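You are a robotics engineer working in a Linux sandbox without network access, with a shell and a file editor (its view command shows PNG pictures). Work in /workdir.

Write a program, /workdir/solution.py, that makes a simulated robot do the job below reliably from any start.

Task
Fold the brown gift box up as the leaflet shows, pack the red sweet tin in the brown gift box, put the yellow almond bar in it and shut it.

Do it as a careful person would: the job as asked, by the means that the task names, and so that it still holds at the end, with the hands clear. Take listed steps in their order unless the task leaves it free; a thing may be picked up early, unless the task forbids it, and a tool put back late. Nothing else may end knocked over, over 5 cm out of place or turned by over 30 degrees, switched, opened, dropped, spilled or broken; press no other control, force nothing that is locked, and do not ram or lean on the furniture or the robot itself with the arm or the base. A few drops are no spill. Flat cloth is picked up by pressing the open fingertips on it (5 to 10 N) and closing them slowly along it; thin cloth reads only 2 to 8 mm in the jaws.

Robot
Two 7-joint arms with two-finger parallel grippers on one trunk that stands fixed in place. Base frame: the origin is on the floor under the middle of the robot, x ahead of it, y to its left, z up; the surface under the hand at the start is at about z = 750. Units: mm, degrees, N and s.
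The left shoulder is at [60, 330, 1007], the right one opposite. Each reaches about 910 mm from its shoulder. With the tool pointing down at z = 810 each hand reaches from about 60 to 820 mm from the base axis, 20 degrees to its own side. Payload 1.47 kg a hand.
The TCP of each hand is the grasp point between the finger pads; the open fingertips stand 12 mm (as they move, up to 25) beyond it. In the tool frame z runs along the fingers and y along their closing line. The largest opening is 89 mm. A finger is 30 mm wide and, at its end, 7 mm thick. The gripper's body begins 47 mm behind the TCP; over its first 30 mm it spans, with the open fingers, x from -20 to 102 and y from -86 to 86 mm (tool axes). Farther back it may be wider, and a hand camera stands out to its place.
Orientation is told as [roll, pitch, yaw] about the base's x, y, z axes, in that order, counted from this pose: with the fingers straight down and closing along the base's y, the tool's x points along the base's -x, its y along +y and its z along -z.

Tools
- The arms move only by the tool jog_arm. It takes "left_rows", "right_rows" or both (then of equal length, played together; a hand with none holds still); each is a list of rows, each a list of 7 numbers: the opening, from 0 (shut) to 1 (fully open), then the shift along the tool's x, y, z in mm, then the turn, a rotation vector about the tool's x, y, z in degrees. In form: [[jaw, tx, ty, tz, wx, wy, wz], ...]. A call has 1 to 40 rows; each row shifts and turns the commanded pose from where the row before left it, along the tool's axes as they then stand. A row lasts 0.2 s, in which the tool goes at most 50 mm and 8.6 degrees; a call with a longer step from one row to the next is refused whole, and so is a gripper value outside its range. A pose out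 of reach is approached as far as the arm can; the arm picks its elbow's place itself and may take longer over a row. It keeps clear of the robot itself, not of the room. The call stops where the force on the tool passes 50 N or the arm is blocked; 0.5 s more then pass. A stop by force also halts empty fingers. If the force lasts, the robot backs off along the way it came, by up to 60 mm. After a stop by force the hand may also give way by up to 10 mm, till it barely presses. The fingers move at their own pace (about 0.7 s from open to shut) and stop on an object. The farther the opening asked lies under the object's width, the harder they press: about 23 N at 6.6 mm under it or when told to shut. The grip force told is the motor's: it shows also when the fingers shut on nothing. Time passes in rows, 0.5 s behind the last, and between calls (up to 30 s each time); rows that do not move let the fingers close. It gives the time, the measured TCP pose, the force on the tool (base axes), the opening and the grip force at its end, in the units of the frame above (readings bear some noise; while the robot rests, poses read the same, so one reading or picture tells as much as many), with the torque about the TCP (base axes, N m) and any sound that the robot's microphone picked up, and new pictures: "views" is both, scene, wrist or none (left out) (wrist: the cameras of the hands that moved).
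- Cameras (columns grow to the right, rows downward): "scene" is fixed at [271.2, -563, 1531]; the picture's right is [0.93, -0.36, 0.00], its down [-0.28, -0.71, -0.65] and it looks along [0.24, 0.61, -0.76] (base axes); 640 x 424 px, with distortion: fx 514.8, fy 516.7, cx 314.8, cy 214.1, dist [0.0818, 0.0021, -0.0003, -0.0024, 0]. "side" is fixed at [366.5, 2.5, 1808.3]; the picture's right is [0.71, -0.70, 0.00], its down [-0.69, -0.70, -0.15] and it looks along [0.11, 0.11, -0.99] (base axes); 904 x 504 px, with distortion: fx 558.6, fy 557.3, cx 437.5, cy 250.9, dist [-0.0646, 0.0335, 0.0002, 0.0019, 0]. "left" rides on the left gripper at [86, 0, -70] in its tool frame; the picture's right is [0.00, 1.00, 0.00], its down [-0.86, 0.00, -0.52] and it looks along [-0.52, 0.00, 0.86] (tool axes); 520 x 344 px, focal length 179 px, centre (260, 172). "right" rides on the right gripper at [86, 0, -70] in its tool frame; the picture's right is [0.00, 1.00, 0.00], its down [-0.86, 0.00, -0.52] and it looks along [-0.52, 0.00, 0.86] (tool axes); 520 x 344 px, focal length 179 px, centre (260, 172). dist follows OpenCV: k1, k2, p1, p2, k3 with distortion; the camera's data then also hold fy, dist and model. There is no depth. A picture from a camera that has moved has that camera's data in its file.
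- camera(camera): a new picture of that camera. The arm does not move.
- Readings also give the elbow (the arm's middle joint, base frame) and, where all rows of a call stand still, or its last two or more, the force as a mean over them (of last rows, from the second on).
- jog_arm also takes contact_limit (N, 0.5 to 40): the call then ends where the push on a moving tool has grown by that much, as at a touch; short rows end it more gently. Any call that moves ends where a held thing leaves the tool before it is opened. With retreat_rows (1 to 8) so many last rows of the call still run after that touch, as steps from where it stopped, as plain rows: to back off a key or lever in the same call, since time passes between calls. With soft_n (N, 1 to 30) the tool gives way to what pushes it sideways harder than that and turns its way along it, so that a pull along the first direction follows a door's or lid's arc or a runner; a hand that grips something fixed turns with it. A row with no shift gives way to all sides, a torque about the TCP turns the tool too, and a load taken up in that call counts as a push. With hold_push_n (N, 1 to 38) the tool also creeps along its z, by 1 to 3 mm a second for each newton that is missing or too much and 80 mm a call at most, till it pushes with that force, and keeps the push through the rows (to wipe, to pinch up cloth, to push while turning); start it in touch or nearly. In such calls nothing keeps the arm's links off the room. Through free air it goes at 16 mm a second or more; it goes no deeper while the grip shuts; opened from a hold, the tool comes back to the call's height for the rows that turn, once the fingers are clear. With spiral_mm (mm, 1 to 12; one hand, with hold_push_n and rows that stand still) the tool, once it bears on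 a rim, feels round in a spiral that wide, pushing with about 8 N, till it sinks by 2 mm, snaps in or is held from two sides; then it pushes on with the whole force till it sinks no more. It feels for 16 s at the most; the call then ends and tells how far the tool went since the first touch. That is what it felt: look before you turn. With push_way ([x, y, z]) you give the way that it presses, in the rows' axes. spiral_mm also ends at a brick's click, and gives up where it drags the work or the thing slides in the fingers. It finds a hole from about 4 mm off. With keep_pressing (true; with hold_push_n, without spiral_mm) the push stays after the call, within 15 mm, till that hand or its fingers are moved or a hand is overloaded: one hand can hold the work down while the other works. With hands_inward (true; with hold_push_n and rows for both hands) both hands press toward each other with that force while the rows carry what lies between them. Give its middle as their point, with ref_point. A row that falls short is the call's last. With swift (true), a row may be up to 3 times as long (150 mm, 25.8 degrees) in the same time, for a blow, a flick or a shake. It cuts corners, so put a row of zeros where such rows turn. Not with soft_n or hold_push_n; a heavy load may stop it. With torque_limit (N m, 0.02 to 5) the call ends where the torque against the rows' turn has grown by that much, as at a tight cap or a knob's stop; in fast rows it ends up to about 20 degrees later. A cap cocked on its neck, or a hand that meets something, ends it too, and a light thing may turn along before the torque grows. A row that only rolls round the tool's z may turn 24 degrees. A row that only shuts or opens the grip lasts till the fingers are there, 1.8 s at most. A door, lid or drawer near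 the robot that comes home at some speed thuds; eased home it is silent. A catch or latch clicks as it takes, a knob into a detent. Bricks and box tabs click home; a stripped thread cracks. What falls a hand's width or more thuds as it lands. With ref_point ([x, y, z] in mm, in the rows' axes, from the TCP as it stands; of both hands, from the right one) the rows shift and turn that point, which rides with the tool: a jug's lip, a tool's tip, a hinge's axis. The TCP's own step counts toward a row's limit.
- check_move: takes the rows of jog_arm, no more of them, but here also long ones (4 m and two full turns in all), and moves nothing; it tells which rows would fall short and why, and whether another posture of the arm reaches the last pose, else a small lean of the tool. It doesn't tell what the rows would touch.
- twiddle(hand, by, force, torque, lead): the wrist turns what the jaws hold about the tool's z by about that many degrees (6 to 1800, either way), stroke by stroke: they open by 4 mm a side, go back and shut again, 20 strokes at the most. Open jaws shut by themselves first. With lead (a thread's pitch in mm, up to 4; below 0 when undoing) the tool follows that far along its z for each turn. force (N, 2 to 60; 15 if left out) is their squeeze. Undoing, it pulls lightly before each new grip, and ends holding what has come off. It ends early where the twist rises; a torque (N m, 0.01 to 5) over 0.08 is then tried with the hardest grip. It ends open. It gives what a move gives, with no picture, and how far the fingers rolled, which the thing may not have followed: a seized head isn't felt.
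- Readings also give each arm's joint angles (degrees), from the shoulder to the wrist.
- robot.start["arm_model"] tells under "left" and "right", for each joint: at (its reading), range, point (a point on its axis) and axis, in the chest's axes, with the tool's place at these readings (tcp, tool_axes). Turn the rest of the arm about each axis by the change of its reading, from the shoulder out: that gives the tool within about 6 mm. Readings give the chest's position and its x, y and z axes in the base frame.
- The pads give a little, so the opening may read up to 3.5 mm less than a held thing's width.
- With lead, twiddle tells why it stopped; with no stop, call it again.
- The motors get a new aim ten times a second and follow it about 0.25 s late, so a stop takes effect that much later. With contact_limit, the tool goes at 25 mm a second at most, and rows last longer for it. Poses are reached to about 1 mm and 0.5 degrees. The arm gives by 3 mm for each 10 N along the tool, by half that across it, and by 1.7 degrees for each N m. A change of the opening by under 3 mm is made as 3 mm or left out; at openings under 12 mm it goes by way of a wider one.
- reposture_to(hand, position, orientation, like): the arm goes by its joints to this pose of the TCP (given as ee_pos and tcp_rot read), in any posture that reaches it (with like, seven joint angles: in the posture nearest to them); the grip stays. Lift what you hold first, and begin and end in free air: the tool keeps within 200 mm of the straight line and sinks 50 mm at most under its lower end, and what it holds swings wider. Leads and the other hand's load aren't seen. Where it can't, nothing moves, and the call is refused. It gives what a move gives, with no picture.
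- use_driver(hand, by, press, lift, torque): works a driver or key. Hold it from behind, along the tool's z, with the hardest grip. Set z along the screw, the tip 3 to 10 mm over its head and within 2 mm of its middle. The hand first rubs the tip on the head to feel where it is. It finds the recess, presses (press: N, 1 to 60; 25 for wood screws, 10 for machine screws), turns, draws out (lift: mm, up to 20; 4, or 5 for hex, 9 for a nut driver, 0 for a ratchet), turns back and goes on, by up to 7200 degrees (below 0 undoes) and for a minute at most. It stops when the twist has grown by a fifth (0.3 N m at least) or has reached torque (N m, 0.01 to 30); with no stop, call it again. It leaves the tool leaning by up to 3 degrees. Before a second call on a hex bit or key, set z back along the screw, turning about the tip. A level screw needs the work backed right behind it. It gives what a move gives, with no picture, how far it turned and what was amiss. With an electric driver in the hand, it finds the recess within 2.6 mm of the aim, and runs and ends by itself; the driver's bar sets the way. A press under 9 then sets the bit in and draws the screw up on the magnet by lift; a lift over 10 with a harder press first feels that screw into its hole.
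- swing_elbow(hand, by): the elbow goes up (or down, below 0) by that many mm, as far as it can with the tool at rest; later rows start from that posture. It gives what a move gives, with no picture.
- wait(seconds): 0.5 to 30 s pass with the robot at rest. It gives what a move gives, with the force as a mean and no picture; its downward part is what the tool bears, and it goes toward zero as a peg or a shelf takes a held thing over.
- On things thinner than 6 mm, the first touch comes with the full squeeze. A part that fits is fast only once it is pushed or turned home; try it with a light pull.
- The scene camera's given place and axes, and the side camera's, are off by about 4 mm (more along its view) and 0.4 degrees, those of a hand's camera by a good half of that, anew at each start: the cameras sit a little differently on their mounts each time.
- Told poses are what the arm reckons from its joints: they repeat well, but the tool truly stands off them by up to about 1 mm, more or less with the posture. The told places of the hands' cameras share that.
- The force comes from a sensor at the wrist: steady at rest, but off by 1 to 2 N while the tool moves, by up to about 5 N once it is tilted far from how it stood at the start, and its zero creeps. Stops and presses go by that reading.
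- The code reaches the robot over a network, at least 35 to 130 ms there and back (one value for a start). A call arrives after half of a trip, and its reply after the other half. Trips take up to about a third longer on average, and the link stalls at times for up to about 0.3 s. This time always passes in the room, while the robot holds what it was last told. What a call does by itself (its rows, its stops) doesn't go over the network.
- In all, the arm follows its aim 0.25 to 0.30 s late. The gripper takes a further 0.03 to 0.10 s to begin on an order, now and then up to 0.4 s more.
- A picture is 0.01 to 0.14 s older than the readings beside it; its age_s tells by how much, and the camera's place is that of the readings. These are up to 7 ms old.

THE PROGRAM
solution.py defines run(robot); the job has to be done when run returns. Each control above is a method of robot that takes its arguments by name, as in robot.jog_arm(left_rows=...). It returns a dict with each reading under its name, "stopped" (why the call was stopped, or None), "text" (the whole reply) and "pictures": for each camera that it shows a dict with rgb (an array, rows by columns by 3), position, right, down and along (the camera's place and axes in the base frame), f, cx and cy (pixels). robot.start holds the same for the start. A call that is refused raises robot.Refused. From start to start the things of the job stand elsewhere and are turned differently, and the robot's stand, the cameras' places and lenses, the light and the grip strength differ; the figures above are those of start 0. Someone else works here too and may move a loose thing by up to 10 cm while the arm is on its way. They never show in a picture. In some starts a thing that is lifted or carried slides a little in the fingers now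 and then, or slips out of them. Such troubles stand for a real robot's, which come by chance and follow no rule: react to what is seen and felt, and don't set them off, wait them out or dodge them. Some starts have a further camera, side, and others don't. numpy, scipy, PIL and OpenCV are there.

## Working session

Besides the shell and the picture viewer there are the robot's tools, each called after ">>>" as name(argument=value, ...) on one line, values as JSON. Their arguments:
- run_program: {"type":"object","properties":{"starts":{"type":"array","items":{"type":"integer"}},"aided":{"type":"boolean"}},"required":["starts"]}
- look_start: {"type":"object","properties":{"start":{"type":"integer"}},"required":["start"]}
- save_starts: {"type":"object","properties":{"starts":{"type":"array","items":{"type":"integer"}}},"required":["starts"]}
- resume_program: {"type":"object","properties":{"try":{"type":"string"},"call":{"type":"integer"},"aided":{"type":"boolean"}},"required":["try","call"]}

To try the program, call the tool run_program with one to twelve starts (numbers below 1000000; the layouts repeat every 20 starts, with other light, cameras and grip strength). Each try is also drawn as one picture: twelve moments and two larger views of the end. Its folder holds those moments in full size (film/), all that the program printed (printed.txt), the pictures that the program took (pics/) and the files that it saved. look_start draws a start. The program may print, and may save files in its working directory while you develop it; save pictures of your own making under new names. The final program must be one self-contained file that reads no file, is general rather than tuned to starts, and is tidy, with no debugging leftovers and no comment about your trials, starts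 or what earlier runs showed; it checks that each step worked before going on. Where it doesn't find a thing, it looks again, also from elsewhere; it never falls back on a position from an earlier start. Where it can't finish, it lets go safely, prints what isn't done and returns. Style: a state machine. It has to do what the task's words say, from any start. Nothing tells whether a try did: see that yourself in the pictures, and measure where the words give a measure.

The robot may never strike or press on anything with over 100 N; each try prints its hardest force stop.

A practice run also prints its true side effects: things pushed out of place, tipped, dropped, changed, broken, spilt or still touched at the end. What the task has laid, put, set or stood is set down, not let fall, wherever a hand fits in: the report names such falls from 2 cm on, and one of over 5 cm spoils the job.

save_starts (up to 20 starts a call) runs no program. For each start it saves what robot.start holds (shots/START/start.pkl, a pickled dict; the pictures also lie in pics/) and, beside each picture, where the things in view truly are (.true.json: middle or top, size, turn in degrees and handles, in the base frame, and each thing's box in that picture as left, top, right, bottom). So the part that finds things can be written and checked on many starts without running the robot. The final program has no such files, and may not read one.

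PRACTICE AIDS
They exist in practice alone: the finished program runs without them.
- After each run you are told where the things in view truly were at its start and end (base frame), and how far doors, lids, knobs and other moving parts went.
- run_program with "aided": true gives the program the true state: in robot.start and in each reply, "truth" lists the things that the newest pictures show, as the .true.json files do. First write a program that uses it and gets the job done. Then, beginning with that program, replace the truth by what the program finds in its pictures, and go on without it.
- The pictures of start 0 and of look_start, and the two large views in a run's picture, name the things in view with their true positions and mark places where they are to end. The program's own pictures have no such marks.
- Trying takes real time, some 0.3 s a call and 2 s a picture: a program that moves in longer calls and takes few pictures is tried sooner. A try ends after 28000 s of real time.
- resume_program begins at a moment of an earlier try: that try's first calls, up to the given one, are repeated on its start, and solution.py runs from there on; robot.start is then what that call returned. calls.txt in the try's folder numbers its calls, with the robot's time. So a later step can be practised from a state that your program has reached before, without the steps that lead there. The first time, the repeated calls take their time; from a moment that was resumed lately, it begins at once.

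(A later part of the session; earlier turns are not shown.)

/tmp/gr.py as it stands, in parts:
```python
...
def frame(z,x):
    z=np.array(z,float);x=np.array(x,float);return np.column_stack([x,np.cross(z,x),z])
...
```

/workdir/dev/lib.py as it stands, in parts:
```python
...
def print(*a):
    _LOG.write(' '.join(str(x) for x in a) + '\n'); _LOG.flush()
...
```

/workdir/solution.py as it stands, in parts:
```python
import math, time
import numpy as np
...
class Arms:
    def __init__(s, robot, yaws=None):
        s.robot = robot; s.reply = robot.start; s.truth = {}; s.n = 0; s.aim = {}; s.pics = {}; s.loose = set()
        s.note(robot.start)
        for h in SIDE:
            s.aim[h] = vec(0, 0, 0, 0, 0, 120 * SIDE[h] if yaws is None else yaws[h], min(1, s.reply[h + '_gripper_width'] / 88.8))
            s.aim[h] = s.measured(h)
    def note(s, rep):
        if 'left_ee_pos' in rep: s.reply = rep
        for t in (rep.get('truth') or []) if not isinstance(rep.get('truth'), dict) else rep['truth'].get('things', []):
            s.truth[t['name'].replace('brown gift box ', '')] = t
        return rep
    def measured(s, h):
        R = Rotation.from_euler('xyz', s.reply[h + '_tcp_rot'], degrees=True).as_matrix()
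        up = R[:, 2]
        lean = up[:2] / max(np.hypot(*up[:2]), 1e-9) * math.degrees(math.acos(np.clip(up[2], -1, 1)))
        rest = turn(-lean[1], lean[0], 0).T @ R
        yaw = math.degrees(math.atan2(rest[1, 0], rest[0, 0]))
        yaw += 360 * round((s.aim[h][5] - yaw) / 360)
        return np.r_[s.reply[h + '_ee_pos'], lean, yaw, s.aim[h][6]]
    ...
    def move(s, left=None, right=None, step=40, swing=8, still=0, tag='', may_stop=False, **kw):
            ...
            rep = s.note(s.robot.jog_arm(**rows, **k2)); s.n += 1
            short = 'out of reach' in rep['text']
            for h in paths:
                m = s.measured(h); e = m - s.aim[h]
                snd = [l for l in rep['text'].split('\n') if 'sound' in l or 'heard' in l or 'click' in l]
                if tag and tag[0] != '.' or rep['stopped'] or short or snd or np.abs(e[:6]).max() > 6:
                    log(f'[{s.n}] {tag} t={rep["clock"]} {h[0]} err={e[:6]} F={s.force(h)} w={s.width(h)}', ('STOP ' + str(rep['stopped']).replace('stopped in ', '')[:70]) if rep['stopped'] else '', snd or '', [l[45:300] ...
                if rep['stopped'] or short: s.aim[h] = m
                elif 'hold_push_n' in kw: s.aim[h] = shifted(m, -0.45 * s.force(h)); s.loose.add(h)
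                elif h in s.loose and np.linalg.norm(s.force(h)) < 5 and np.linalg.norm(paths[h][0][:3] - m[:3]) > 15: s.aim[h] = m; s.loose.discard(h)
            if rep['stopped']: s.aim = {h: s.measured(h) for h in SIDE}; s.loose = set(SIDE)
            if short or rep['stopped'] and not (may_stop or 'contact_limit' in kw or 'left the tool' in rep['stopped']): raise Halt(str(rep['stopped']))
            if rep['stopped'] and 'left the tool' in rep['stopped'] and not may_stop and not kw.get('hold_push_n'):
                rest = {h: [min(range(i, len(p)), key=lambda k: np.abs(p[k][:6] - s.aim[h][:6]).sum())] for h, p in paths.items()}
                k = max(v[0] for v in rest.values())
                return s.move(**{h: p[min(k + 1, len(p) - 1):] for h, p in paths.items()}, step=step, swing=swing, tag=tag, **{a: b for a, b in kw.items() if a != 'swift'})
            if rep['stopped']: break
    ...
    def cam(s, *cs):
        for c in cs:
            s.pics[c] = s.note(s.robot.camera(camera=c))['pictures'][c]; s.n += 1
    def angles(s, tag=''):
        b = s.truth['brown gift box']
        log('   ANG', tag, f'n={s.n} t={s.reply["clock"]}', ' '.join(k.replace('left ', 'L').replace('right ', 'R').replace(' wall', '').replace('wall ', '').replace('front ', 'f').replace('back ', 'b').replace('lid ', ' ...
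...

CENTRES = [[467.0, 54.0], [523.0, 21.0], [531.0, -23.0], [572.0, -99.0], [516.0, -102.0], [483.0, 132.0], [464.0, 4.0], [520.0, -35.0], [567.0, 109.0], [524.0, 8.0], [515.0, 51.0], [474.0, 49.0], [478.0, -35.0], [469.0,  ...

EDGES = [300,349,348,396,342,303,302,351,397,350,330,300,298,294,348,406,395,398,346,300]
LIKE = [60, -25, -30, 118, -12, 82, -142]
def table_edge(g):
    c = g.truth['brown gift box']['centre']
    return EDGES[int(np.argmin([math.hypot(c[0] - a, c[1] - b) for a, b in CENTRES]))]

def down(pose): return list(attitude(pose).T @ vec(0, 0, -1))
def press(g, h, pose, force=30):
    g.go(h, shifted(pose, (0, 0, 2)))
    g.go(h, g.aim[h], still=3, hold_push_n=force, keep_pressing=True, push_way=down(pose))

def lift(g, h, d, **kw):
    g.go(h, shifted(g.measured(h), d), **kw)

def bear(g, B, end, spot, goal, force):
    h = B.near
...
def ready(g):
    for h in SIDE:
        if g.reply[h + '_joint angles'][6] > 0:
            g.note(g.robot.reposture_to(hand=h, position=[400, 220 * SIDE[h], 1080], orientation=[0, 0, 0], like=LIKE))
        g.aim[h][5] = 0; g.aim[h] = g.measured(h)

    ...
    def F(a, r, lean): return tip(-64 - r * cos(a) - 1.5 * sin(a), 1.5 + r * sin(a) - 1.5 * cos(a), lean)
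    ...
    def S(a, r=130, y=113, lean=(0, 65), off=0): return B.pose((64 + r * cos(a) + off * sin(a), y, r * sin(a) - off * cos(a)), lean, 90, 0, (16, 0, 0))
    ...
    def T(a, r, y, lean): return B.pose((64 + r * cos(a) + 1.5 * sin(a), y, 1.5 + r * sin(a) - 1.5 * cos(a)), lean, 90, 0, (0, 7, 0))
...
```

View /workdir/w/m.png

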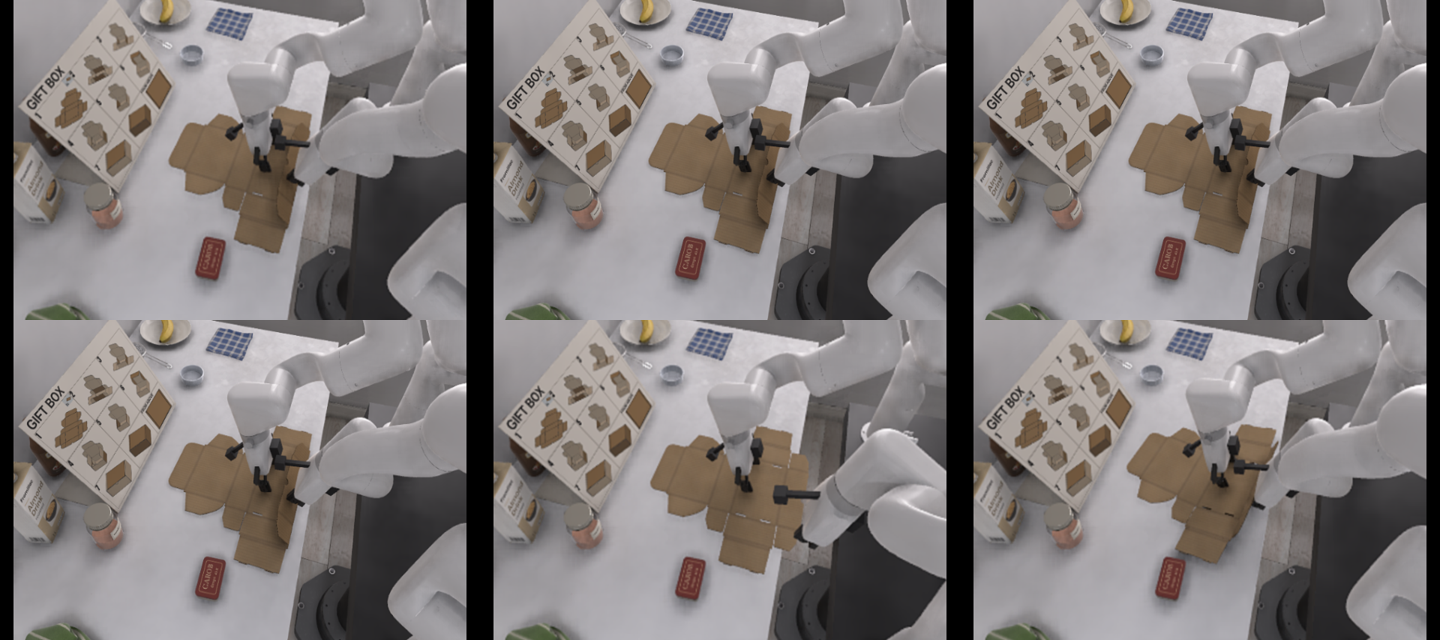

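```bash
mkdir -p /workdir/src; cd /workdir/src
cat > a_geo.py <<'E'
"""Fold a card gift box, pack a tin and a bar in it and shut it.

Units are mm, degrees, N and s. The box's own frame has its origin in the middle of
its floor, X toward the lid, Y to the left and Z up from the table.
"""
import math

import cv2
import numpy as np
from scipy.spatial.transform import Rotation

TABLE = 750.0
SIDE = {'left': 1, 'right': -1}
FULL_OPENING = 88.8


class Trouble(Exception):
    """A step did not come out as it should."""


# ---------------------------------------------------------------- geometry

def vec(*values):
    return np.array(values, float)


def sin(angle):
    return math.sin(math.radians(angle))


def cos(angle):
    return math.cos(math.radians(angle))


def turn(x, y, z):
    return Rotation.from_rotvec([x, y, z], degrees=True).as_matrix()


# A hand's pose is [x, y, z, lean x, lean y, yaw, opening in mm]: the place of the TCP, the
# way that the top of the hand leans, and its turn (0 with its camera toward the robot).

def attitude(pose):
    return turn(-pose[4], pose[3], 0) @ turn(0, 0, pose[5]) @ np.diag([-1.0, 1.0, -1.0])


def finger_reach(opening):
    """How far the fingertips stand beyond the TCP."""
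    return math.sqrt(55.0 ** 2 - (opening / 2 - 8.9) ** 2) - 30.0


def shifted(pose, by=(0, 0, 0), opening=None):
    return np.r_[pose[:3] + by, pose[3:6], pose[6] if opening is None else opening]


class Frame:
    """A frame on the table. With side -1 it is mirrored, so that +Y is to the right."""

    def __init__(self, x, y, yaw, side=1):
        self.origin, self.yaw, self.side = vec(x, y, TABLE), yaw, side
        self.axes = turn(0, 0, yaw) @ np.diag([1, side, 1])
        self.hand = 'left' if side > 0 else 'right'

    def toward(self, side):
        return Frame(*self.origin[:2], self.yaw, side)

    @property
    def opposite(self):
        return self.toward(-self.side)

    def point(self, *local):
        return self.origin + self.axes @ vec(*local)

    def local(self, point):
        return self.axes.T @ (np.asarray(point, float) - self.origin)

    def pose(self, at, lean=(0, 0), yaw=0, opening=0, spot=(0, 0)):
        """The pose that brings a spot of the fingertips (tool x, y from their middle) to `at`."""
        pose = np.r_[0, 0, 0, (self.axes @ vec(*lean, 0))[:2], yaw * self.side + self.yaw, opening]
        pose[:3] = self.point(*at) - attitude(pose) @ vec(spot[0], spot[1] * self.side, finger_reach(opening))
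        return pose

    def moved(self, pose, *by):
        return shifted(pose, self.axes @ vec(*by))


def across(*half):
    """An outline that is symmetric about the X axis, from its left half."""
    return list(half) + [(x, -y) for x, y in reversed(half)]


def cut_blank():
    """Each panel's parent, a point of its crease, the way it extends from there, and its outline."""
    panels = {
        'floor': (None, (0, 0), (1, 0), across((-64, 97.7), (64, 97.7))),
        'front': ('floor', (-64, 0), (-1, 0), across((-127, 94.5), (-64, 94.5))),
        'back': ('floor', (64, 0), (1, 0), across((64, 94.5), (127, 94.5))),
        'lid': ('back', (127, 0), (1, 0), across((127, 87), (251.5, 87))),
        'tuck': ('lid', (251.5, 0), (1, 0), across((251.5, 82), (289.5, 82), (303.5, 76), (309.5, 62))),
    }
    ear = [(67, 94.5), (67, 150), (71, 154.5), (108.5, 154.5), (122.5, 130), (125, 94.5)]
    wing = [(130, 87), (134, 102), (145, 115), (154, 123), (169, 133), (183, 141), (226, 141), (246, 87)]
    for s in (1, -1):
        for name, parent, crease, outline in (
                ('front ear', 'front', 94.5, [(-x, y) for x, y in ear]),
                ('back ear', 'back', 94.5, ear),
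                ('wing', 'lid', 87, wing),
                ('outer', 'floor', 97.7, [(-65, 97.7), (-65, 161), (65, 161), (65, 97.7)]),
                ('top', ('outer', s), 161, [(-62, 161), (-62, 168.3), (62, 168.3), (62, 161)]),
                ('inner', ('top', s), 168.3, [(-61, 168.3), (-58, 229), (58, 229), (61, 168.3)])):
            panels[name, s] = (parent, (0, crease * s), (0, s), [(x, y * s) for x, y in outline])
    return panels


PANELS = cut_blank()


def fold_blank(angles):
    """The outline of each panel in the box's frame, with its creases folded by these angles."""
    placed, outlines = {None: (np.eye(3), vec(0, 0, 1.5))}, {}
    for name, (parent, crease, (dx, dy), outline) in PANELS.items():
        rotation, offset = placed[parent]
        angle = angles.get(name, 0)
        folded = rotation @ turn(dy * angle, -dx * angle, 0)
        placed[name] = folded, offset + (rotation - folded) @ vec(*crease, 0)
        outlines[name] = np.array(outline, float) @ folded[:, :2].T + placed[name][1]
    return outlines

E
cat > b_arms.py <<'E'

# ---------------------------------------------------------------- arms

class Arms:
    """Moves the hands along lists of poses, and keeps track of where they are told to be."""

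    GIVE = 0.45  # mm that a pressing hand is held back from its aim by each newton

    def __init__(self, robot):
        self.robot, self.reading = robot, robot.start
        self.aim = {hand: vec(0, 0, 0, 0, 0, 0, self.opening(hand)) for hand in SIDE}
        self.aim = {hand: self.measured(hand) for hand in SIDE}
        self.unsure = set()

    def force(self, hand):
        return vec(*self.reading[hand + '_force'])

    def opening(self, hand):
        return min(FULL_OPENING, self.reading[hand + '_gripper_width'])

    def measured(self, hand):
        rotation = Rotation.from_euler('xyz', self.reading[hand + '_tcp_rot'], degrees=True).as_matrix()
        up = rotation[:, 2]
        lean = up[:2] / max(np.hypot(*up[:2]), 1e-9) * math.degrees(math.acos(min(1, up[2])))
        upright = turn(-lean[1], lean[0], 0).T @ rotation
        yaw = math.degrees(math.atan2(upright[1, 0], upright[0, 0]))
        yaw += 360 * round((self.aim[hand][5] - yaw) / 360)
        return np.r_[self.reading[hand + '_ee_pos'], lean, yaw, self.aim[hand][6]]

    def fingertip(self, frame, spot=(0, 0)):
        """Where a spot of the fingertips of the frame's hand is, in that frame."""
        pose = self.measured(frame.hand)
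        reach = finger_reach(self.opening(frame.hand))
        return frame.local(pose[:3] + attitude(pose) @ vec(spot[0], spot[1] * frame.side, reach))

    def call(self, control, **arguments):
        try:
            self.reading = getattr(self.robot, control)(**arguments)
        except self.robot.Refused as refusal:
            raise Trouble(f'the robot refused a move ({refusal})')
        return self.reading

    def rows_along(self, hand, way, step, swing):
        path = [self.aim[hand]]
        for goal in way:
            start = path[-1]
            change = goal[:6] - start[:6]
            count = max(1, math.ceil(max(np.linalg.norm(change[:3]) / step,
                                         (np.linalg.norm(change[3:5]) + abs(change[5])) / swing) - 1e-6))
            path += [np.r_[start[:6] + change * k / count, goal[6]] for k in range(1, count + 1)]
        return path[1:]

    def move(self, ways, step=40, swing=8, rest=0, **options):
        """Play the ways (hand: poses) together. Tells whether they were played to their end."""
        paths = {hand: self.rows_along(hand, way, step, swing) for hand, way in ways.items()}
        count = max(map(len, paths.values())) + rest
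        paths = {hand: path + path[-1:] * (count - len(path)) for hand, path in paths.items()}
        done = 0
        for _ in range(count // 40 + 5):
            parts = {hand: [self.aim[hand]] + path[done:done + 40] for hand, path in paths.items()}
            rows = {hand + '_rows': [self.row(a, b) for a, b in zip(part, part[1:])] for hand, part in parts.items()}
            reply = self.call('jog_arm', **rows, **options)
            self.take_stock(parts, 'hold_push_n' in options)
            stop = reply['stopped']
            if 'out of reach' in reply['text']:
                raise Trouble('a pose was out of reach')
            if stop and 'left the tool' in stop:
                if options.get('hold_push_n') or self.carrying:
                    return False
                done += max(1, int(re.search(r'row (\d+)', stop).group(1)) - 1)
            elif stop and 'contact_limit' in options:
                return False
            elif stop:
                raise Trouble(stop)
            else:
                done += 40
            if done >= count:
                return True
            for hand, path in paths.items():
                path[done] = self.rows_along(hand, [path[done]], step * 1.2, swing * 1.05)[0]
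        raise Trouble('a move kept being stopped')

    carrying = False

    @staticmethod
    def row(start, end):
        axes = attitude(start).T
        rotation = Rotation.from_matrix(axes @ attitude(end)).as_rotvec(degrees=True)
        return [float(v) for v in np.r_[end[6] / FULL_OPENING, axes @ (end[:3] - start[:3]), rotation]]

    def take_stock(self, parts, pressing):
        """Work out the robot's own aim after a call: stops and presses move it off the one given."""
        for hand, part in parts.items():
            self.aim[hand] = part[-1]
            pose = self.measured(hand)
            if pressing:
                self.aim[hand] = shifted(pose, -self.GIVE * self.force(hand))
                self.unsure.add(hand)
            elif (hand in self.unsure and np.linalg.norm(self.force(hand)) < 5
                  and np.linalg.norm(pose[:3] - part[0][:3]) > 15):
                self.aim[hand] = pose
                self.unsure.discard(hand)
        if self.reading['stopped'] or 'out of reach' in self.reading['text']:
            self.aim = {hand: self.measured(hand) for hand in SIDE}
            self.unsure = set(SIDE)

    def go(self, frame, *way, **options):
        return self.move({frame.hand: way}, **options)

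    def fly(self, ways, **options):
        return self.move(ways, step=80, swing=18, swift=True, **options)

    def press(self, frame, force, way=(0, 0, -1), rest=2):
        """Push along `way` with this force, and keep it up until the hand is moved."""
        pose = self.aim[frame.hand]
        self.go(frame, pose, rest=rest, hold_push_n=force, keep_pressing=True,
                push_way=[float(v) for v in attitude(pose).T @ frame.axes @ vec(*way)])

    def back_off(self, frame, *by):
        self.go(frame, frame.moved(self.measured(frame.hand), *by))

    def wait(self, seconds):
        self.call('wait', seconds=seconds)

E
sed -i 's/^import math$/import math\nimport re/' a_geo.py
cat > x_debug.py <<'E'

np.set_printoptions(precision=1, suppress=True, linewidth=200)
_LOG = open('log.txt', 'w')
def log(*a):
    _LOG.write(' '.join(str(x) for x in a) + '\n'); _LOG.flush()
TRUTH = {}
class Spy:
    def __init__(s, robot):
        s.r = robot; s.start = robot.start; s.Refused = robot.Refused; s.n = 0; s.t = 0; s.note(robot.start)
    def note(s, rep):
        for t in (rep.get('truth') or []) if not isinstance(rep.get('truth'), dict) else rep['truth'].get('things', []):
            if t['name'] != 'lid': TRUTH[t['name'].replace('brown gift box ', '')] = dict(t, n=s.n)
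        s.t = rep.get('clock', s.t)
    def __getattr__(s, name):
        def f(**kw):
            rep = getattr(s.r, name)(**kw); s.n += 1; s.note(rep); SPY[0] = s
            text = rep.get('text', '')
            odd = [l[:200] for l in text.split('\n') if 'out of reach' in l or 'sound' in l.lower() or 'heard' in l or 'click' in l]
            if rep.get('stopped') or odd: log(f'  [{s.n}] t={s.t}', str(rep.get('stopped') or '')[11:70], odd or '')
            return rep
        return f
SPY = [None]
def truth_line(tag=''):
    if 'brown gift box' not in TRUTH: return
    b = TRUTH['brown gift box']; s = SPY[0]
    short = lambda k: k.replace('left ', 'L').replace('right ', 'R').replace(' wall', '').replace('wall ', '').replace('front ', 'f').replace('back ', 'b').replace('lid ', '').replace(' flap', '')
    log(f'  ANG {tag} n={s and s.n} t={s and s.t}', ' '.join(short(k) + '=' + str(round(t['now'])) + ('' if s is None or s.n - t['n'] < 3 else '?') for k, t in sorted(TRUTH.items()) if 'now' in t and abs(t['now']) > 1.5), [round(v) for v in b['centre']], b['yaw'] + 90, b['tilt'])
def hand_line(arms, frame, tag):
    h = frame.hand
    log(f'  [{SPY[0] and SPY[0].n}] {tag} {h[0]} err={(arms.measured(h) - arms.aim[h])[:3]} F={frame.axes.T @ arms.force(h)} w={arms.opening(h)}')

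E
python3 - <<'E'
import json
C=[json.load(open(f'/workdir/shots/{s}/pics/000_scene.true.json'))['things'] for s in range(20)]
C=[[t for t in c if t['name']=='brown gift box'][0]['centre'][:2] for c in C]
open('c_truth.py','w').write('''
CENTRES = '''+str(C)+'''
EDGES = [300,349,348,396,342,303,302,351,397,350,330,300,298,294,348,406,395,398,346,300]
class Eyes:
    def __init__(s, robot): s.robot = robot
    def layout(s):
        c = TRUTH['brown gift box']['centre']
        return int(np.argmin([math.hypot(c[0] - a, c[1] - b) for a, b in CENTRES]))
    def edge(s): return EDGES[s.layout()]
    def box(s, tag='', cams=('scene',)):
        for c in cams: s.robot.camera(camera=c)
        truth_line(tag)
        t = TRUTH['brown gift box']; return Frame(*t['centre'][:2], t['yaw'] + 90)
    def thing(s, name):
        t = TRUTH[name]; return Frame(*t['centre'][:2], (t['yaw'] + 180) % 180 - 90)
''')
E
cat > d_job.py <<'E'

# ---------------------------------------------------------------- poses
# Each is given in the frame of the hand's own side of the box.

EDGE_OF_TIP = (16, 0)


def parked(side, yaw, opening=0):
    """Clear of the box, with room for the camera to swing round."""
    return side.pose((-30, 290, 170), (0, 10), yaw, opening)


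def front_grip(side, opening=0, up=0, roll=0, out=0):
    """Holding the front wall from above; `out` draws the fingers back along themselves."""
    return side.pose((-64 - 3 * (opening > 0), 30 + out * sin(30), 35 + up + out * cos(30)), (0, 30 + roll), 270, opening)


def flap_pose(side, crease, flat, inward, angle, radius, lean, yaw):
    """The closed fingertips against the outer face of a flap that is folded by this angle."""
    along = cos(angle) * flat + sin(angle) * inward
    outward = sin(angle) * flat - cos(angle) * inward
    normal = attitude(side.pose((0, 0, 0), lean, yaw)).T @ side.axes @ outward
    spot = -np.clip(normal[:2] * 3, -1, 1) * (16, 7 * side.side)
    return side.pose(crease + radius * along + 1.5 * outward, lean, yaw, 0, spot)


def straddle(side, inner, outer):
    """The fingertips at two places (Y, Z) on either side of a side wall."""
    span = vec(*outer) - inner
    lean = math.degrees(math.atan2(-span[1], span[0]))
    return side.pose((-3, *(inner + span / 2)), (0, lean), 0, np.hypot(*span))


# ---------------------------------------------------------------- the job

class Job:
    POSTURE = [60, -25, -30, 118, -12, 82, -142]

    def __init__(self, robot):
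        self.arms, self.eyes = Arms(robot), Eyes(robot)
        self.angles, self.box, self.edge, self.side = {}, None, None, 1

    def sides(self):
        near = self.box.toward(self.side)
        return near, near.opposite

    def look(self, tag='', **kw):
        self.box = self.eyes.box(tag, **kw)
        return self.sides()

    def yaw_in(self, side):
        return (self.arms.aim[side.hand][5] - side.yaw) * side.side

    def by_parking(self, side, yaw, opening=0):
        return [parked(side, self.yaw_in(side), opening), parked(side, yaw, opening)]

    def get_ready(self):
        arms = self.arms
        for hand, s in SIDE.items():
            if arms.reading[hand + '_joint angles'][6] > 0:
                arms.call('reposture_to', hand=hand, position=[400, 220 * s, 1080], orientation=[0, 0, 0], like=self.POSTURE)
                arms.aim[hand] = arms.measured(hand)
        self.edge = self.eyes.edge()
        self.look('start', cams=())

    def pull_to_edge(self):
        """Push the blank by its side flaps until its front wall stands out over the table's edge."""
        arms, goal = self.arms, Frame(self.edge + 88, self.box.origin[1], 0)

        def behind(frame, hand, x, z):
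            pose = frame.toward(SIDE[hand]).pose((x, 195, z), (-10, 0), 0, 0, EDGE_OF_TIP)
            pose[5] = 0
            return pose

        arms.fly({hand: [behind(self.box, hand, 60, 110), behind(self.box, hand, 76, 25)] for hand in SIDE}, rest=1)
        arms.move({hand: [behind(self.box, hand, 76, 3)] for hand in SIDE})
        arms.move({hand: [arms.aim[hand]] for hand in SIDE}, rest=2, hold_push_n=3)
        ways = {hand: [np.r_[behind(goal, hand, 60, 0)[:2], arms.aim[hand][2:]]] for hand in SIDE}
        arms.move(ways, step=14, hold_push_n=3)
        arms.move({hand: [shifted(arms.aim[hand], (6, 0, 10)), shifted(arms.aim[hand], (6, 0, 45))] for hand in SIDE})
        self.side = -1 if goal.origin[1] > 0 else 1
        self.look('pushed')

    def bear_down(self, side, end, spot, goal, force):
        """Lean on an over-folded wall, which gives way slowly, until it is down to the goal angle."""
        for _ in range(15):
            self.arms.press(side, force, (-0.3 * end, 0, -0.95), rest=3)
            x, _, z = self.arms.fingertip(side, spot)
            radius = math.hypot(64 - end * x, z - 1.5)
            angle = 180 - math.degrees(math.asin((z - 1.5) / radius) - math.asin(1.5 / radius))
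            log(f'   bear {angle:.1f} r={radius:.0f}')
            if angle > goal:
                return
        raise Trouble('a wall would not fold over')

    def raise_front(self):
        arms, (near, far) = self.arms, self.sides()
        hold = far.pose((25, 40, 3), (20, 0), 180, 71, EDGE_OF_TIP)

        def hook(x, z, lean=35):
            return near.pose((x, 45, z), (-lean, 0), 180, 0, EDGE_OF_TIP)

        def arc(angle, radius=50, lean=35):
            return hook(-64 - radius * cos(angle) - 1.5 * sin(angle), 1.5 + radius * sin(angle) - 1.5 * cos(angle), lean)

        arms.fly({near.hand: [near.pose((-20, 220, 150), yaw=90), near.pose((-110, 200, 150), (-15, 0), 180)],
                  far.hand: [far.pose((40, 150, 110), (5, 0), 90, 71), far.moved(hold, 0, 0, 60), far.moved(hold, 0, 0, 20)]}, rest=1)
        arms.go(far, far.moved(hold, 0, 0, 2))
        arms.press(far, 26, rest=3)
        arms.fly({near.hand: [hook(-150, 60), hook(-140, 5), hook(-135, -25)]})
        arms.go(near, hook(-112, -25), hook(-112, 10), *map(arc, (30, 50, 70, 90, 105, 120)), arc(135, 52, 30), arc(146, 52, 20))
        hand_line(arms, near, 'front')
        self.bear_down(near, -1, EDGE_OF_TIP, 147, 15)
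        arms.go(near, arc(125, 56))
        arms.go(near, arc(105, 56), arc(85, 56), near.moved(arc(65, 56), 0, 0, 20), near.moved(arc(65, 56), 0, 60, 80))
        self.angles['front'] = 75
        arms.back_off(far, 0, 0, 40)
        self.look('front done')

    def raise_back(self):
        arms, (near, far) = self.arms, self.sides()

        def grip(z, opening=0, roll=0):
            return far.pose((-64 - 3 * (opening > 0), 20, z), (0, roll), 90, opening)

        def under_wing(angle, y=113, behind=None):
            behind = angle / 4.5 if behind is None else behind
            at = (64 + 130 * cos(angle) + behind * sin(angle), y, 130 * sin(angle) - behind * cos(angle))
            return near.pose(at, (0, 65), 90, 0, EDGE_OF_TIP)

        def on_wall(angle, radius=52, y=50, lean=(18, 20)):
            at = (64 + radius * cos(angle) + 1.5 * sin(angle), y, 1.5 + radius * sin(angle) - 1.5 * cos(angle))
            return near.pose(at, lean, 90, 0, (0, 7))

        arms.fly({near.hand: [near.pose((-60, 230, 150), (0, 10), 150), near.pose((150, 220, 120), (0, 40), 90), under_wing(25, 190, 0)],
                  far.hand: [far.pose((0, 40, 110), (5, 0), 140, 71), grip(90, 53), grip(35, 53)]}, rest=1)
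        arms.go(far, grip(35))
        arms.fly({near.hand: [under_wing(17, 190, 0)], far.hand: [grip(115, 0, 10)]}, rest=1)
        arms.go(near, under_wing(17, behind=0))
        arms.go(far, grip(35))
        arms.go(far, grip(35, 44))
        hold = far.pose((-15, 25, 3), opening=FULL_OPENING)
        arms.fly({far.hand: [grip(100, 44), far.moved(hold, 0, 0, 90), far.moved(hold, 0, 0, 30)]})
        arms.go(far, far.moved(hold, 0, 0, 2))
        arms.press(far, 30, rest=3)
        arms.go(near, *map(under_wing, (28, 40, 52, 64, 76, 88, 100, 85, 70, 55, 40)))
        self.angles['back'] = 38

        hold = far.pose((0, 200, 3), (0, 45), 90, FULL_OPENING, (-16, 0))
        arms.back_off(far, 0, 0, 70)
        arms.fly({far.hand: [far.pose((-10, 190, 80), (0, 20), 20, FULL_OPENING), far.moved(hold, 0, 0, 20)]}, rest=1)
        arms.go(far, far.moved(hold, 0, 0, 2))
        arms.press(far, 30, rest=3)
        near, far = self.look('half back')
        down_the_lid = [on_wall(105, 120, 100, (22, 50)), on_wall(112, 90, 75, (25, 35)), on_wall(120)]
        arms.go(near, *map(under_wing, (52, 64, 76, 88, 100)), *down_the_lid)
        arms.go(near, on_wall(135, 55, lean=(12, 12)), on_wall(150, 55, lean=(12, 12)), step=10)
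        self.bear_down(near, 1, (0, 7), 156, 33)
        arms.go(near, on_wall(125))
        self.angles['back'] = 88
        arms.fly({near.hand: down_the_lid[1::-1] + [under_wing(95), under_wing(80), under_wing(78, 210)]})
        arms.back_off(far, 0, 0, 60)
        self.look('back done')

    def take_front_wall(self, far, near_way):
        """The far hand takes hold of the front wall, while the near one goes its way."""
        self.arms.fly({far.opposite.hand: near_way,
                       far.hand: self.by_parking(far, 270, 44) + [front_grip(far, 44, out=130), front_grip(far, 44)]}, rest=1)
        self.arms.go(far, front_grip(far))
        self.angles['front'] = 90

    def leave_front_wall(self, far):
        self.arms.go(far, front_grip(far, 30))
        self.arms.go(far, front_grip(far, 30, out=60), front_grip(far, 30, out=130))

    def fold_ears(self):
        arms, (near, far) = self.arms, self.sides()

        def ear(end, angle, wall=90):
            up, inward = vec(end * cos(wall), 0, sin(wall)), vec(-end * sin(wall), 0, cos(wall))
            return flap_pose(near, vec(64 * end, 94.5, 1.5) + 25 * up, vec(0, 1, 0), inward, angle, 42, (0, 45), 0)

        start = ear(1, -65)
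        self.take_front_wall(far, self.by_parking(near, 0) + [near.moved(start, -30, 130, 70), near.moved(start, 0, 90, 30), start])
        arms.go(near, *[ear(1, a) for a in range(-40, 121, 20)], *[ear(1, a, 84) for a in (140, 155, 170, 178)], rest=6)
        truth_line('')
        self.angles['back ear', near.side] = 82
        start = ear(-1, -35)
        arms.go(near, *[ear(1, a) for a in (140, 110, 80, 60)])
        arms.fly({near.hand: [near.moved(ear(1, 60), 0, 50, 40), near.moved(start, 0, 60, 40), start]})
        arms.go(near, *[ear(-1, a) for a in (*range(-20, 141, 20), 155, 170)], rest=2)
        self.angles['front ear', near.side] = 85
        arms.go(near, *[ear(-1, a) for a in (140, 110, 80, 60)], near.moved(ear(-1, 60), 0, 50, 60))
        self.look('ears')

    def change_hands(self):
        near, far = self.sides()
        self.leave_front_wall(far)
        self.side = -self.side
        self.look('changed')

    def roll_side(self, take=False):
        arms, (near, far) = self.arms, self.sides()

        def under(y, z, lean=60, yaw=90, x=-25):
            return near.pose((x, y, z), (0, lean), yaw, 0, (16 * sin(yaw), -7 * cos(yaw)))

        def arc(angle, *how):
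            return under(97.7 + 112 * cos(angle) + 1.5 * sin(angle), 1.5 + 112 * sin(angle) - 1.5 * cos(angle), *how)

        def roll(*places, **options):
            arms.go(near, *[straddle(near, p[:2], p[2:]) for p in places], **options)

        way = [under(250, 110, 50, 45), under(265, 60)]
        if take:
            self.take_front_wall(far, self.by_parking(near, 90) + way[1:])
        else:
            arms.fly({near.hand: way})
        arms.go(far, front_grip(far, up=33, roll=12), rest=1)
        arms.go(near, under(250, 52), under(205, 50))
        arms.go(far, front_grip(far, up=1))
        arms.press(far, 12)
        near, far = self.look('flap down')
        arms.go(near, arc(40), arc(55, 55, 80), arc(70, 50, 45), arc(85, 45, 10, -15), arc(97, 45, 0, -10))
        self.angles['outer', near.side] = 90
        roll((84, 112, 84.1, 111.9), (80, 111, 95, 98), (77, 110, 108, 84), (74, 108, 118, 71), (65, 101, 112, 66), (59, 93, 108, 61))
        roll((55, 83, 104, 57), (54, 72, 101, 52), (54, 64, 100, 48)); self.look('over')
        roll((53, 54, 100, 43), (53, 45, 100, 38)); hand_line(arms, near, 'dip'); self.look('dip')
        roll((56, 35, 100, 31), (62, 25, 100, 25)); hand_line(arms, near, 'dip'); self.look('dip')
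        roll((67, 19, 100, 19), (73, 14, 100, 14)); hand_line(arms, near, 'dip'); self.look('dip')
        for k in range(6):
            gap = arms.opening(near.hand)
            arms.go(near, shifted(straddle(near, (99.2 - max(10, gap - 4), 14), (99.2, 14)), opening=0), rest=4)
            hand_line(arms, near, 'squeeze'); truth_line()
            if arms.opening(near.hand) < 12:
                break
        self.look('squeezed')
        self.angles['top', near.side] = self.angles['inner', near.side] = 90
        roll((82, 14, 106, 14), rest=1)
        roll((82, 100, 106, 100))
        self.look('rolled')


def run(robot):
    job = Job(Spy(robot))
    try:
        job.get_ready(); job.pull_to_edge(); job.raise_front(); job.raise_back()
        job.fold_ears(); job.change_hands(); job.fold_ears(); job.roll_side()
        job.change_hands(); job.roll_side(True)
    except Trouble as e:
        log('TROUBLE', e)
    job.look('end', cams=('scene', 'left', 'right'))
E
cat > mk.sh <<'E'
#!/bin/bash
cd /workdir/src && cat "$@" > ../solution.py && python3 -m py_compile ../solution.py && echo built
E
chmod +x mk.sh
cat > mock.py <<'E'
"""offline clearance + reach check of solution.py: python3 mock.py layout [limit] [regex]"""
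import sys, os, json, re, inspect, numpy as np, cv2
os.chdir('/tmp'); sys.path.insert(0, '/workdir')
import solution as S
from scipy.spatial.transform import Rotation
def boxes(op):
    t = S.finger_reach(op); o = op / 2; B = []
    for s in (1, -1):
        for d in range(0, 60, 6):
            y1 = o + 7 + .55 * (d + 3); y0 = o if d < 45 else min(o, 12)
            B.append(('fing', (-16, min(s * y0, s * y1), t - d - 6), (16, max(s * y0, s * y1), t - d)))
    w = max(52, o + 42)
    B += [('link', (-20, -w, -62), (20, w, t - 58)), ('body', (-30, -50, -100), (30, 50, -47)), ('body', (-37, -50, -152), (37, 50, -100)), ('bbox', (-56, -19, -120), (-30, 19, -82)), ('cam', (76, -13, -98), (108, 13, -66)),
          ('strut', (37, -7, -128), (60, 7, -105)), ('strut', (58, -7, -112), (80, 7, -88)), ('wrist', (-38, -38, -280), (38, 38, -152)), ('wrist', (-50, -50, -370), (50, 50, -280))]
    return [b[0] for b in B], np.array([b[1] for b in B], float), np.array([b[2] for b in B], float)
def corners(lo, hi):
    g = np.array([[a, b, c] for a in (0, .5, 1) for b in (0, .5, 1) for c in (0, .5, 1)])
    return (lo[:, None] + g[None] * (hi - lo)[:, None]).reshape(-1, 3)
def sdf(P, lo, hi):
    q = np.abs(P[:, None] - (lo + hi)[None] / 2) - (hi - lo)[None] / 2
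    return np.linalg.norm(np.maximum(q, 0), axis=2) + np.minimum(q.max(2), 0)
def samples(poly):
    pts = []
    for a, b in zip(poly, np.roll(poly, -1, 0)):
        n = int(np.linalg.norm(b - a) / 5) + 1; pts.append(a + (b - a) * np.arange(n)[:, None] / n)
    e = np.vstack(pts); c = poly.mean(0)
    return np.vstack([e] + [c + (e[::2] - c) * k for k in (.85, .65, .45, .25)])
class Mock:
    class Refused(Exception): pass
    def __init__(s, n, limit):
        s.T = {t['name']: t for t in json.load(open(f'/workdir/shots/{n}/pics/000_scene.true.json'))['things']}
        for c in ('left', 'right', 'side'):
            f = f'/workdir/shots/{n}/pics/000_{c}.true.json'
            if os.path.exists(f): s.T.update({t['name']: t for t in json.load(open(f))['things']})
        s.n = n; s.limit = limit; s.t = 0; s.cache = None; s.out = []
        s.p = {h: np.array([400., 220 * v, 1080]) for h, v in S.SIDE.items()}; s.R = {h: np.diag([-1., 1, -1]) for h in S.SIDE}; s.op = {h: 88.8 for h in S.SIDE}
        s.start = s.reply()
    def reply(s):
        r = {'stopped': None, 'text': '', 'clock': round(s.t, 1), 'truth': [t for k, t in s.T.items() if 'now' not in t], 'pictures': {}}
        for h in S.SIDE:
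            r.update({h + '_ee_pos': s.p[h], h + '_tcp_rot': Rotation.from_matrix(s.R[h] @ np.diag([-1., 1, -1])).as_euler('xyz', degrees=True), h + '_force': [0, 0, 0], h + '_gripper_width': s.op[h], h + '_joint angles': [0] * 6 + [-100]})
        return r
    def camera(s, camera): return s.reply()
    def wait(s, seconds): s.t += seconds; return s.reply()
    def world(s):
        job = s.job; key = (str(job.angles), tuple(job.box.origin))
        if s.cache is None or s.cache[0] != key:
            P, N = [], []
            for k, poly in S.fold_blank(job.angles).items():
                q = samples(poly) @ job.box.toward(1).axes.T + job.box.origin; P.append(q); N += [k if isinstance(k, str) else k[0] + '+-'[k[1] < 0]] * len(q)
            for name, (l, w, hgt) in (('red sweet tin', (92, 56, 20)), ('yellow almond bar', (110, 44, 18))):
                t = s.T[name]; F = S.Frame(*t['centre'][:2], t['yaw'])
                q = samples(np.array([F.point(a * l / 2, b * w / 2, hgt - 1.5) for a, b in ((1, 1), (1, -1), (-1, -1), (-1, 1))])); P.append(q); N += [name[-3:]] * len(q)
            s.cache = key, np.vstack(P), np.array(N)
        return s.cache[1:]
    def jog_arm(s, **kw):
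        st = [f for f in inspect.stack() if f.filename.endswith('solution.py')]
        fr = [f for f in st if type(f.frame.f_locals.get('self')).__name__ == 'Job']; s.job = fr[0].frame.f_locals['self']
        where = f'{fr[-1].function}:{fr[0].lineno}' + ('F' if kw.get('swift') else '')
        if fr[0].function == 'bear_down': s.p[fr[0].frame.f_locals['side'].hand][2] -= 2
        rows = {h: kw[h + '_rows'] for h in S.SIDE if h + '_rows' in kw}; worst = {}
        def see(key, d, i):
            if d < worst.get(key, (1e9,))[0]: worst[key] = (d, i)
        n = len(next(iter(rows.values()))); s.t += .2 * n + .6
        P, N = s.world()
        for i in range(n):
            for h in rows:
                r = np.array(rows[h][i]); assert np.linalg.norm(r[1:4]) <= (150 if kw.get('swift') else 50) and np.linalg.norm(r[4:]) <= (25.8 if kw.get('swift') else 8.6), (where, r)
            steps = {h: (s.R[h] @ np.array(rows[h][i][1:4]), Rotation.from_rotvec(np.array(rows[h][i][4:]) / 2, degrees=True).as_matrix()) for h in rows}
            for half in (0, 1):
                for h in rows: s.p[h] = s.p[h] + steps[h][0] / 2; s.R[h] = s.R[h] @ steps[h][1]; s.op[h] = rows[h][i][0] * 88.8
                G = {h: boxes(s.op[h]) for h in S.SIDE}
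                for h in rows:
                    names, lo, hi = G[h]; R, p = s.R[h], s.p[h]
                    W = p - 326 * R[:, 2] - np.array([60, 330 * S.SIDE[h], 1007]); ax = W @ R[:, 2]; rad = np.sqrt(W @ W - ax * ax)
                    see((h[0], 'reach', ''), 640 - np.hypot(ax, rad - 76), i)
                    C = corners(lo, hi) @ R.T + p; on = C[:, 0] > S.EDGES[s.n]
                    if on.any(): k = np.argmin(np.where(on, C[:, 2], 1e9)); see((h[0], names[k // 27], 'table'), C[k, 2] - 750, i)
                    if FAST: continue
                    Q = (P - p) @ R; m = (np.abs(Q[:, :2]).max(1) < 125) & (Q[:, 2] < 40)
                    if m.any():
                        D = sdf(Q[m], lo, hi) - 1.5; d = D.min(1)
                        for nm in set(N[m][d < s.limit]):
                            k = np.argmin(np.where(N[m] == nm, d, 1e9)); see((h[0], names[D[k].argmin()], nm), d[k], i)
                    o = 'left' if h == 'right' else 'right'; D = sdf((C - s.p[o]) @ s.R[o], *G[o][1:]); k = np.unravel_index(D.argmin(), D.shape)
                    see((h[0], names[k[0] // 27], 'other ' + G[o][0][k[1]]), D.min() - 15, i)
        bad = [f'{k[0]}.{k[1]}~{k[2]}:{d:.0f}@{i + 1}' for k, (d, i) in sorted(worst.items(), key=lambda e: e[1]) if d < s.limit and (not FAST or k[1] == 'reach')]
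        if bad: s.out.append(f'{where} ({n}) ' + ' '.join(bad))
        if fr[0].function == 'pull_to_edge' and 'hold_push_n' in kw and n > 3 and np.abs(np.array(rows['left'])[:, 1:4]).sum() > 5:
            b = s.T['brown gift box']; s.T['brown gift box'] = dict(b, centre=[S.EDGES[s.n] + 95, b['centre'][1], 751], yaw=-90)
        if hasattr(s.job, 'mock_box'): s.T['brown gift box'] = dict(s.T['brown gift box'], centre=[*s.job.mock_box, 751], yaw=-90)
        return s.reply()
FAST = sys.argv[1] == 'all'
for n in range(20) if FAST else [int(sys.argv[1])]:
    m = Mock(n, float(sys.argv[2]) if len(sys.argv) > 2 else 6); S.TRUTH.clear(); S.run(m)
    for l in dict.fromkeys(m.out):
        if len(sys.argv) < 4 or re.search(sys.argv[3], l): print(n, l)
print('time', round(m.t), [l for l in open('/tmp/log.txt') if 'TROUBLE' in l])
E
./mk.sh a_geo.py b_arms.py x_debug.py c_truth.py d_job.py && time python3 mock.py 12 8 'F \(' ; python3 mock.py all 8
```

```text
built
12 raise_back:436F (2) l.body~tin:7@1
12 raise_back:459F (7) l.body~wing+:-27@1 l.body~lid:-15@1 l.link~wing+:-9@2 l.fing~wing+:-4@3 l.fing~lid:-4@1 l.cam~tuck:-3@1 l.fing~back:2@1
12 fold_ears:465F (18) r.fing~front:5@17
time 142 []
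time 142 []
real	0m5.389s
user	0m4.596s
sys	0m0.531s
```

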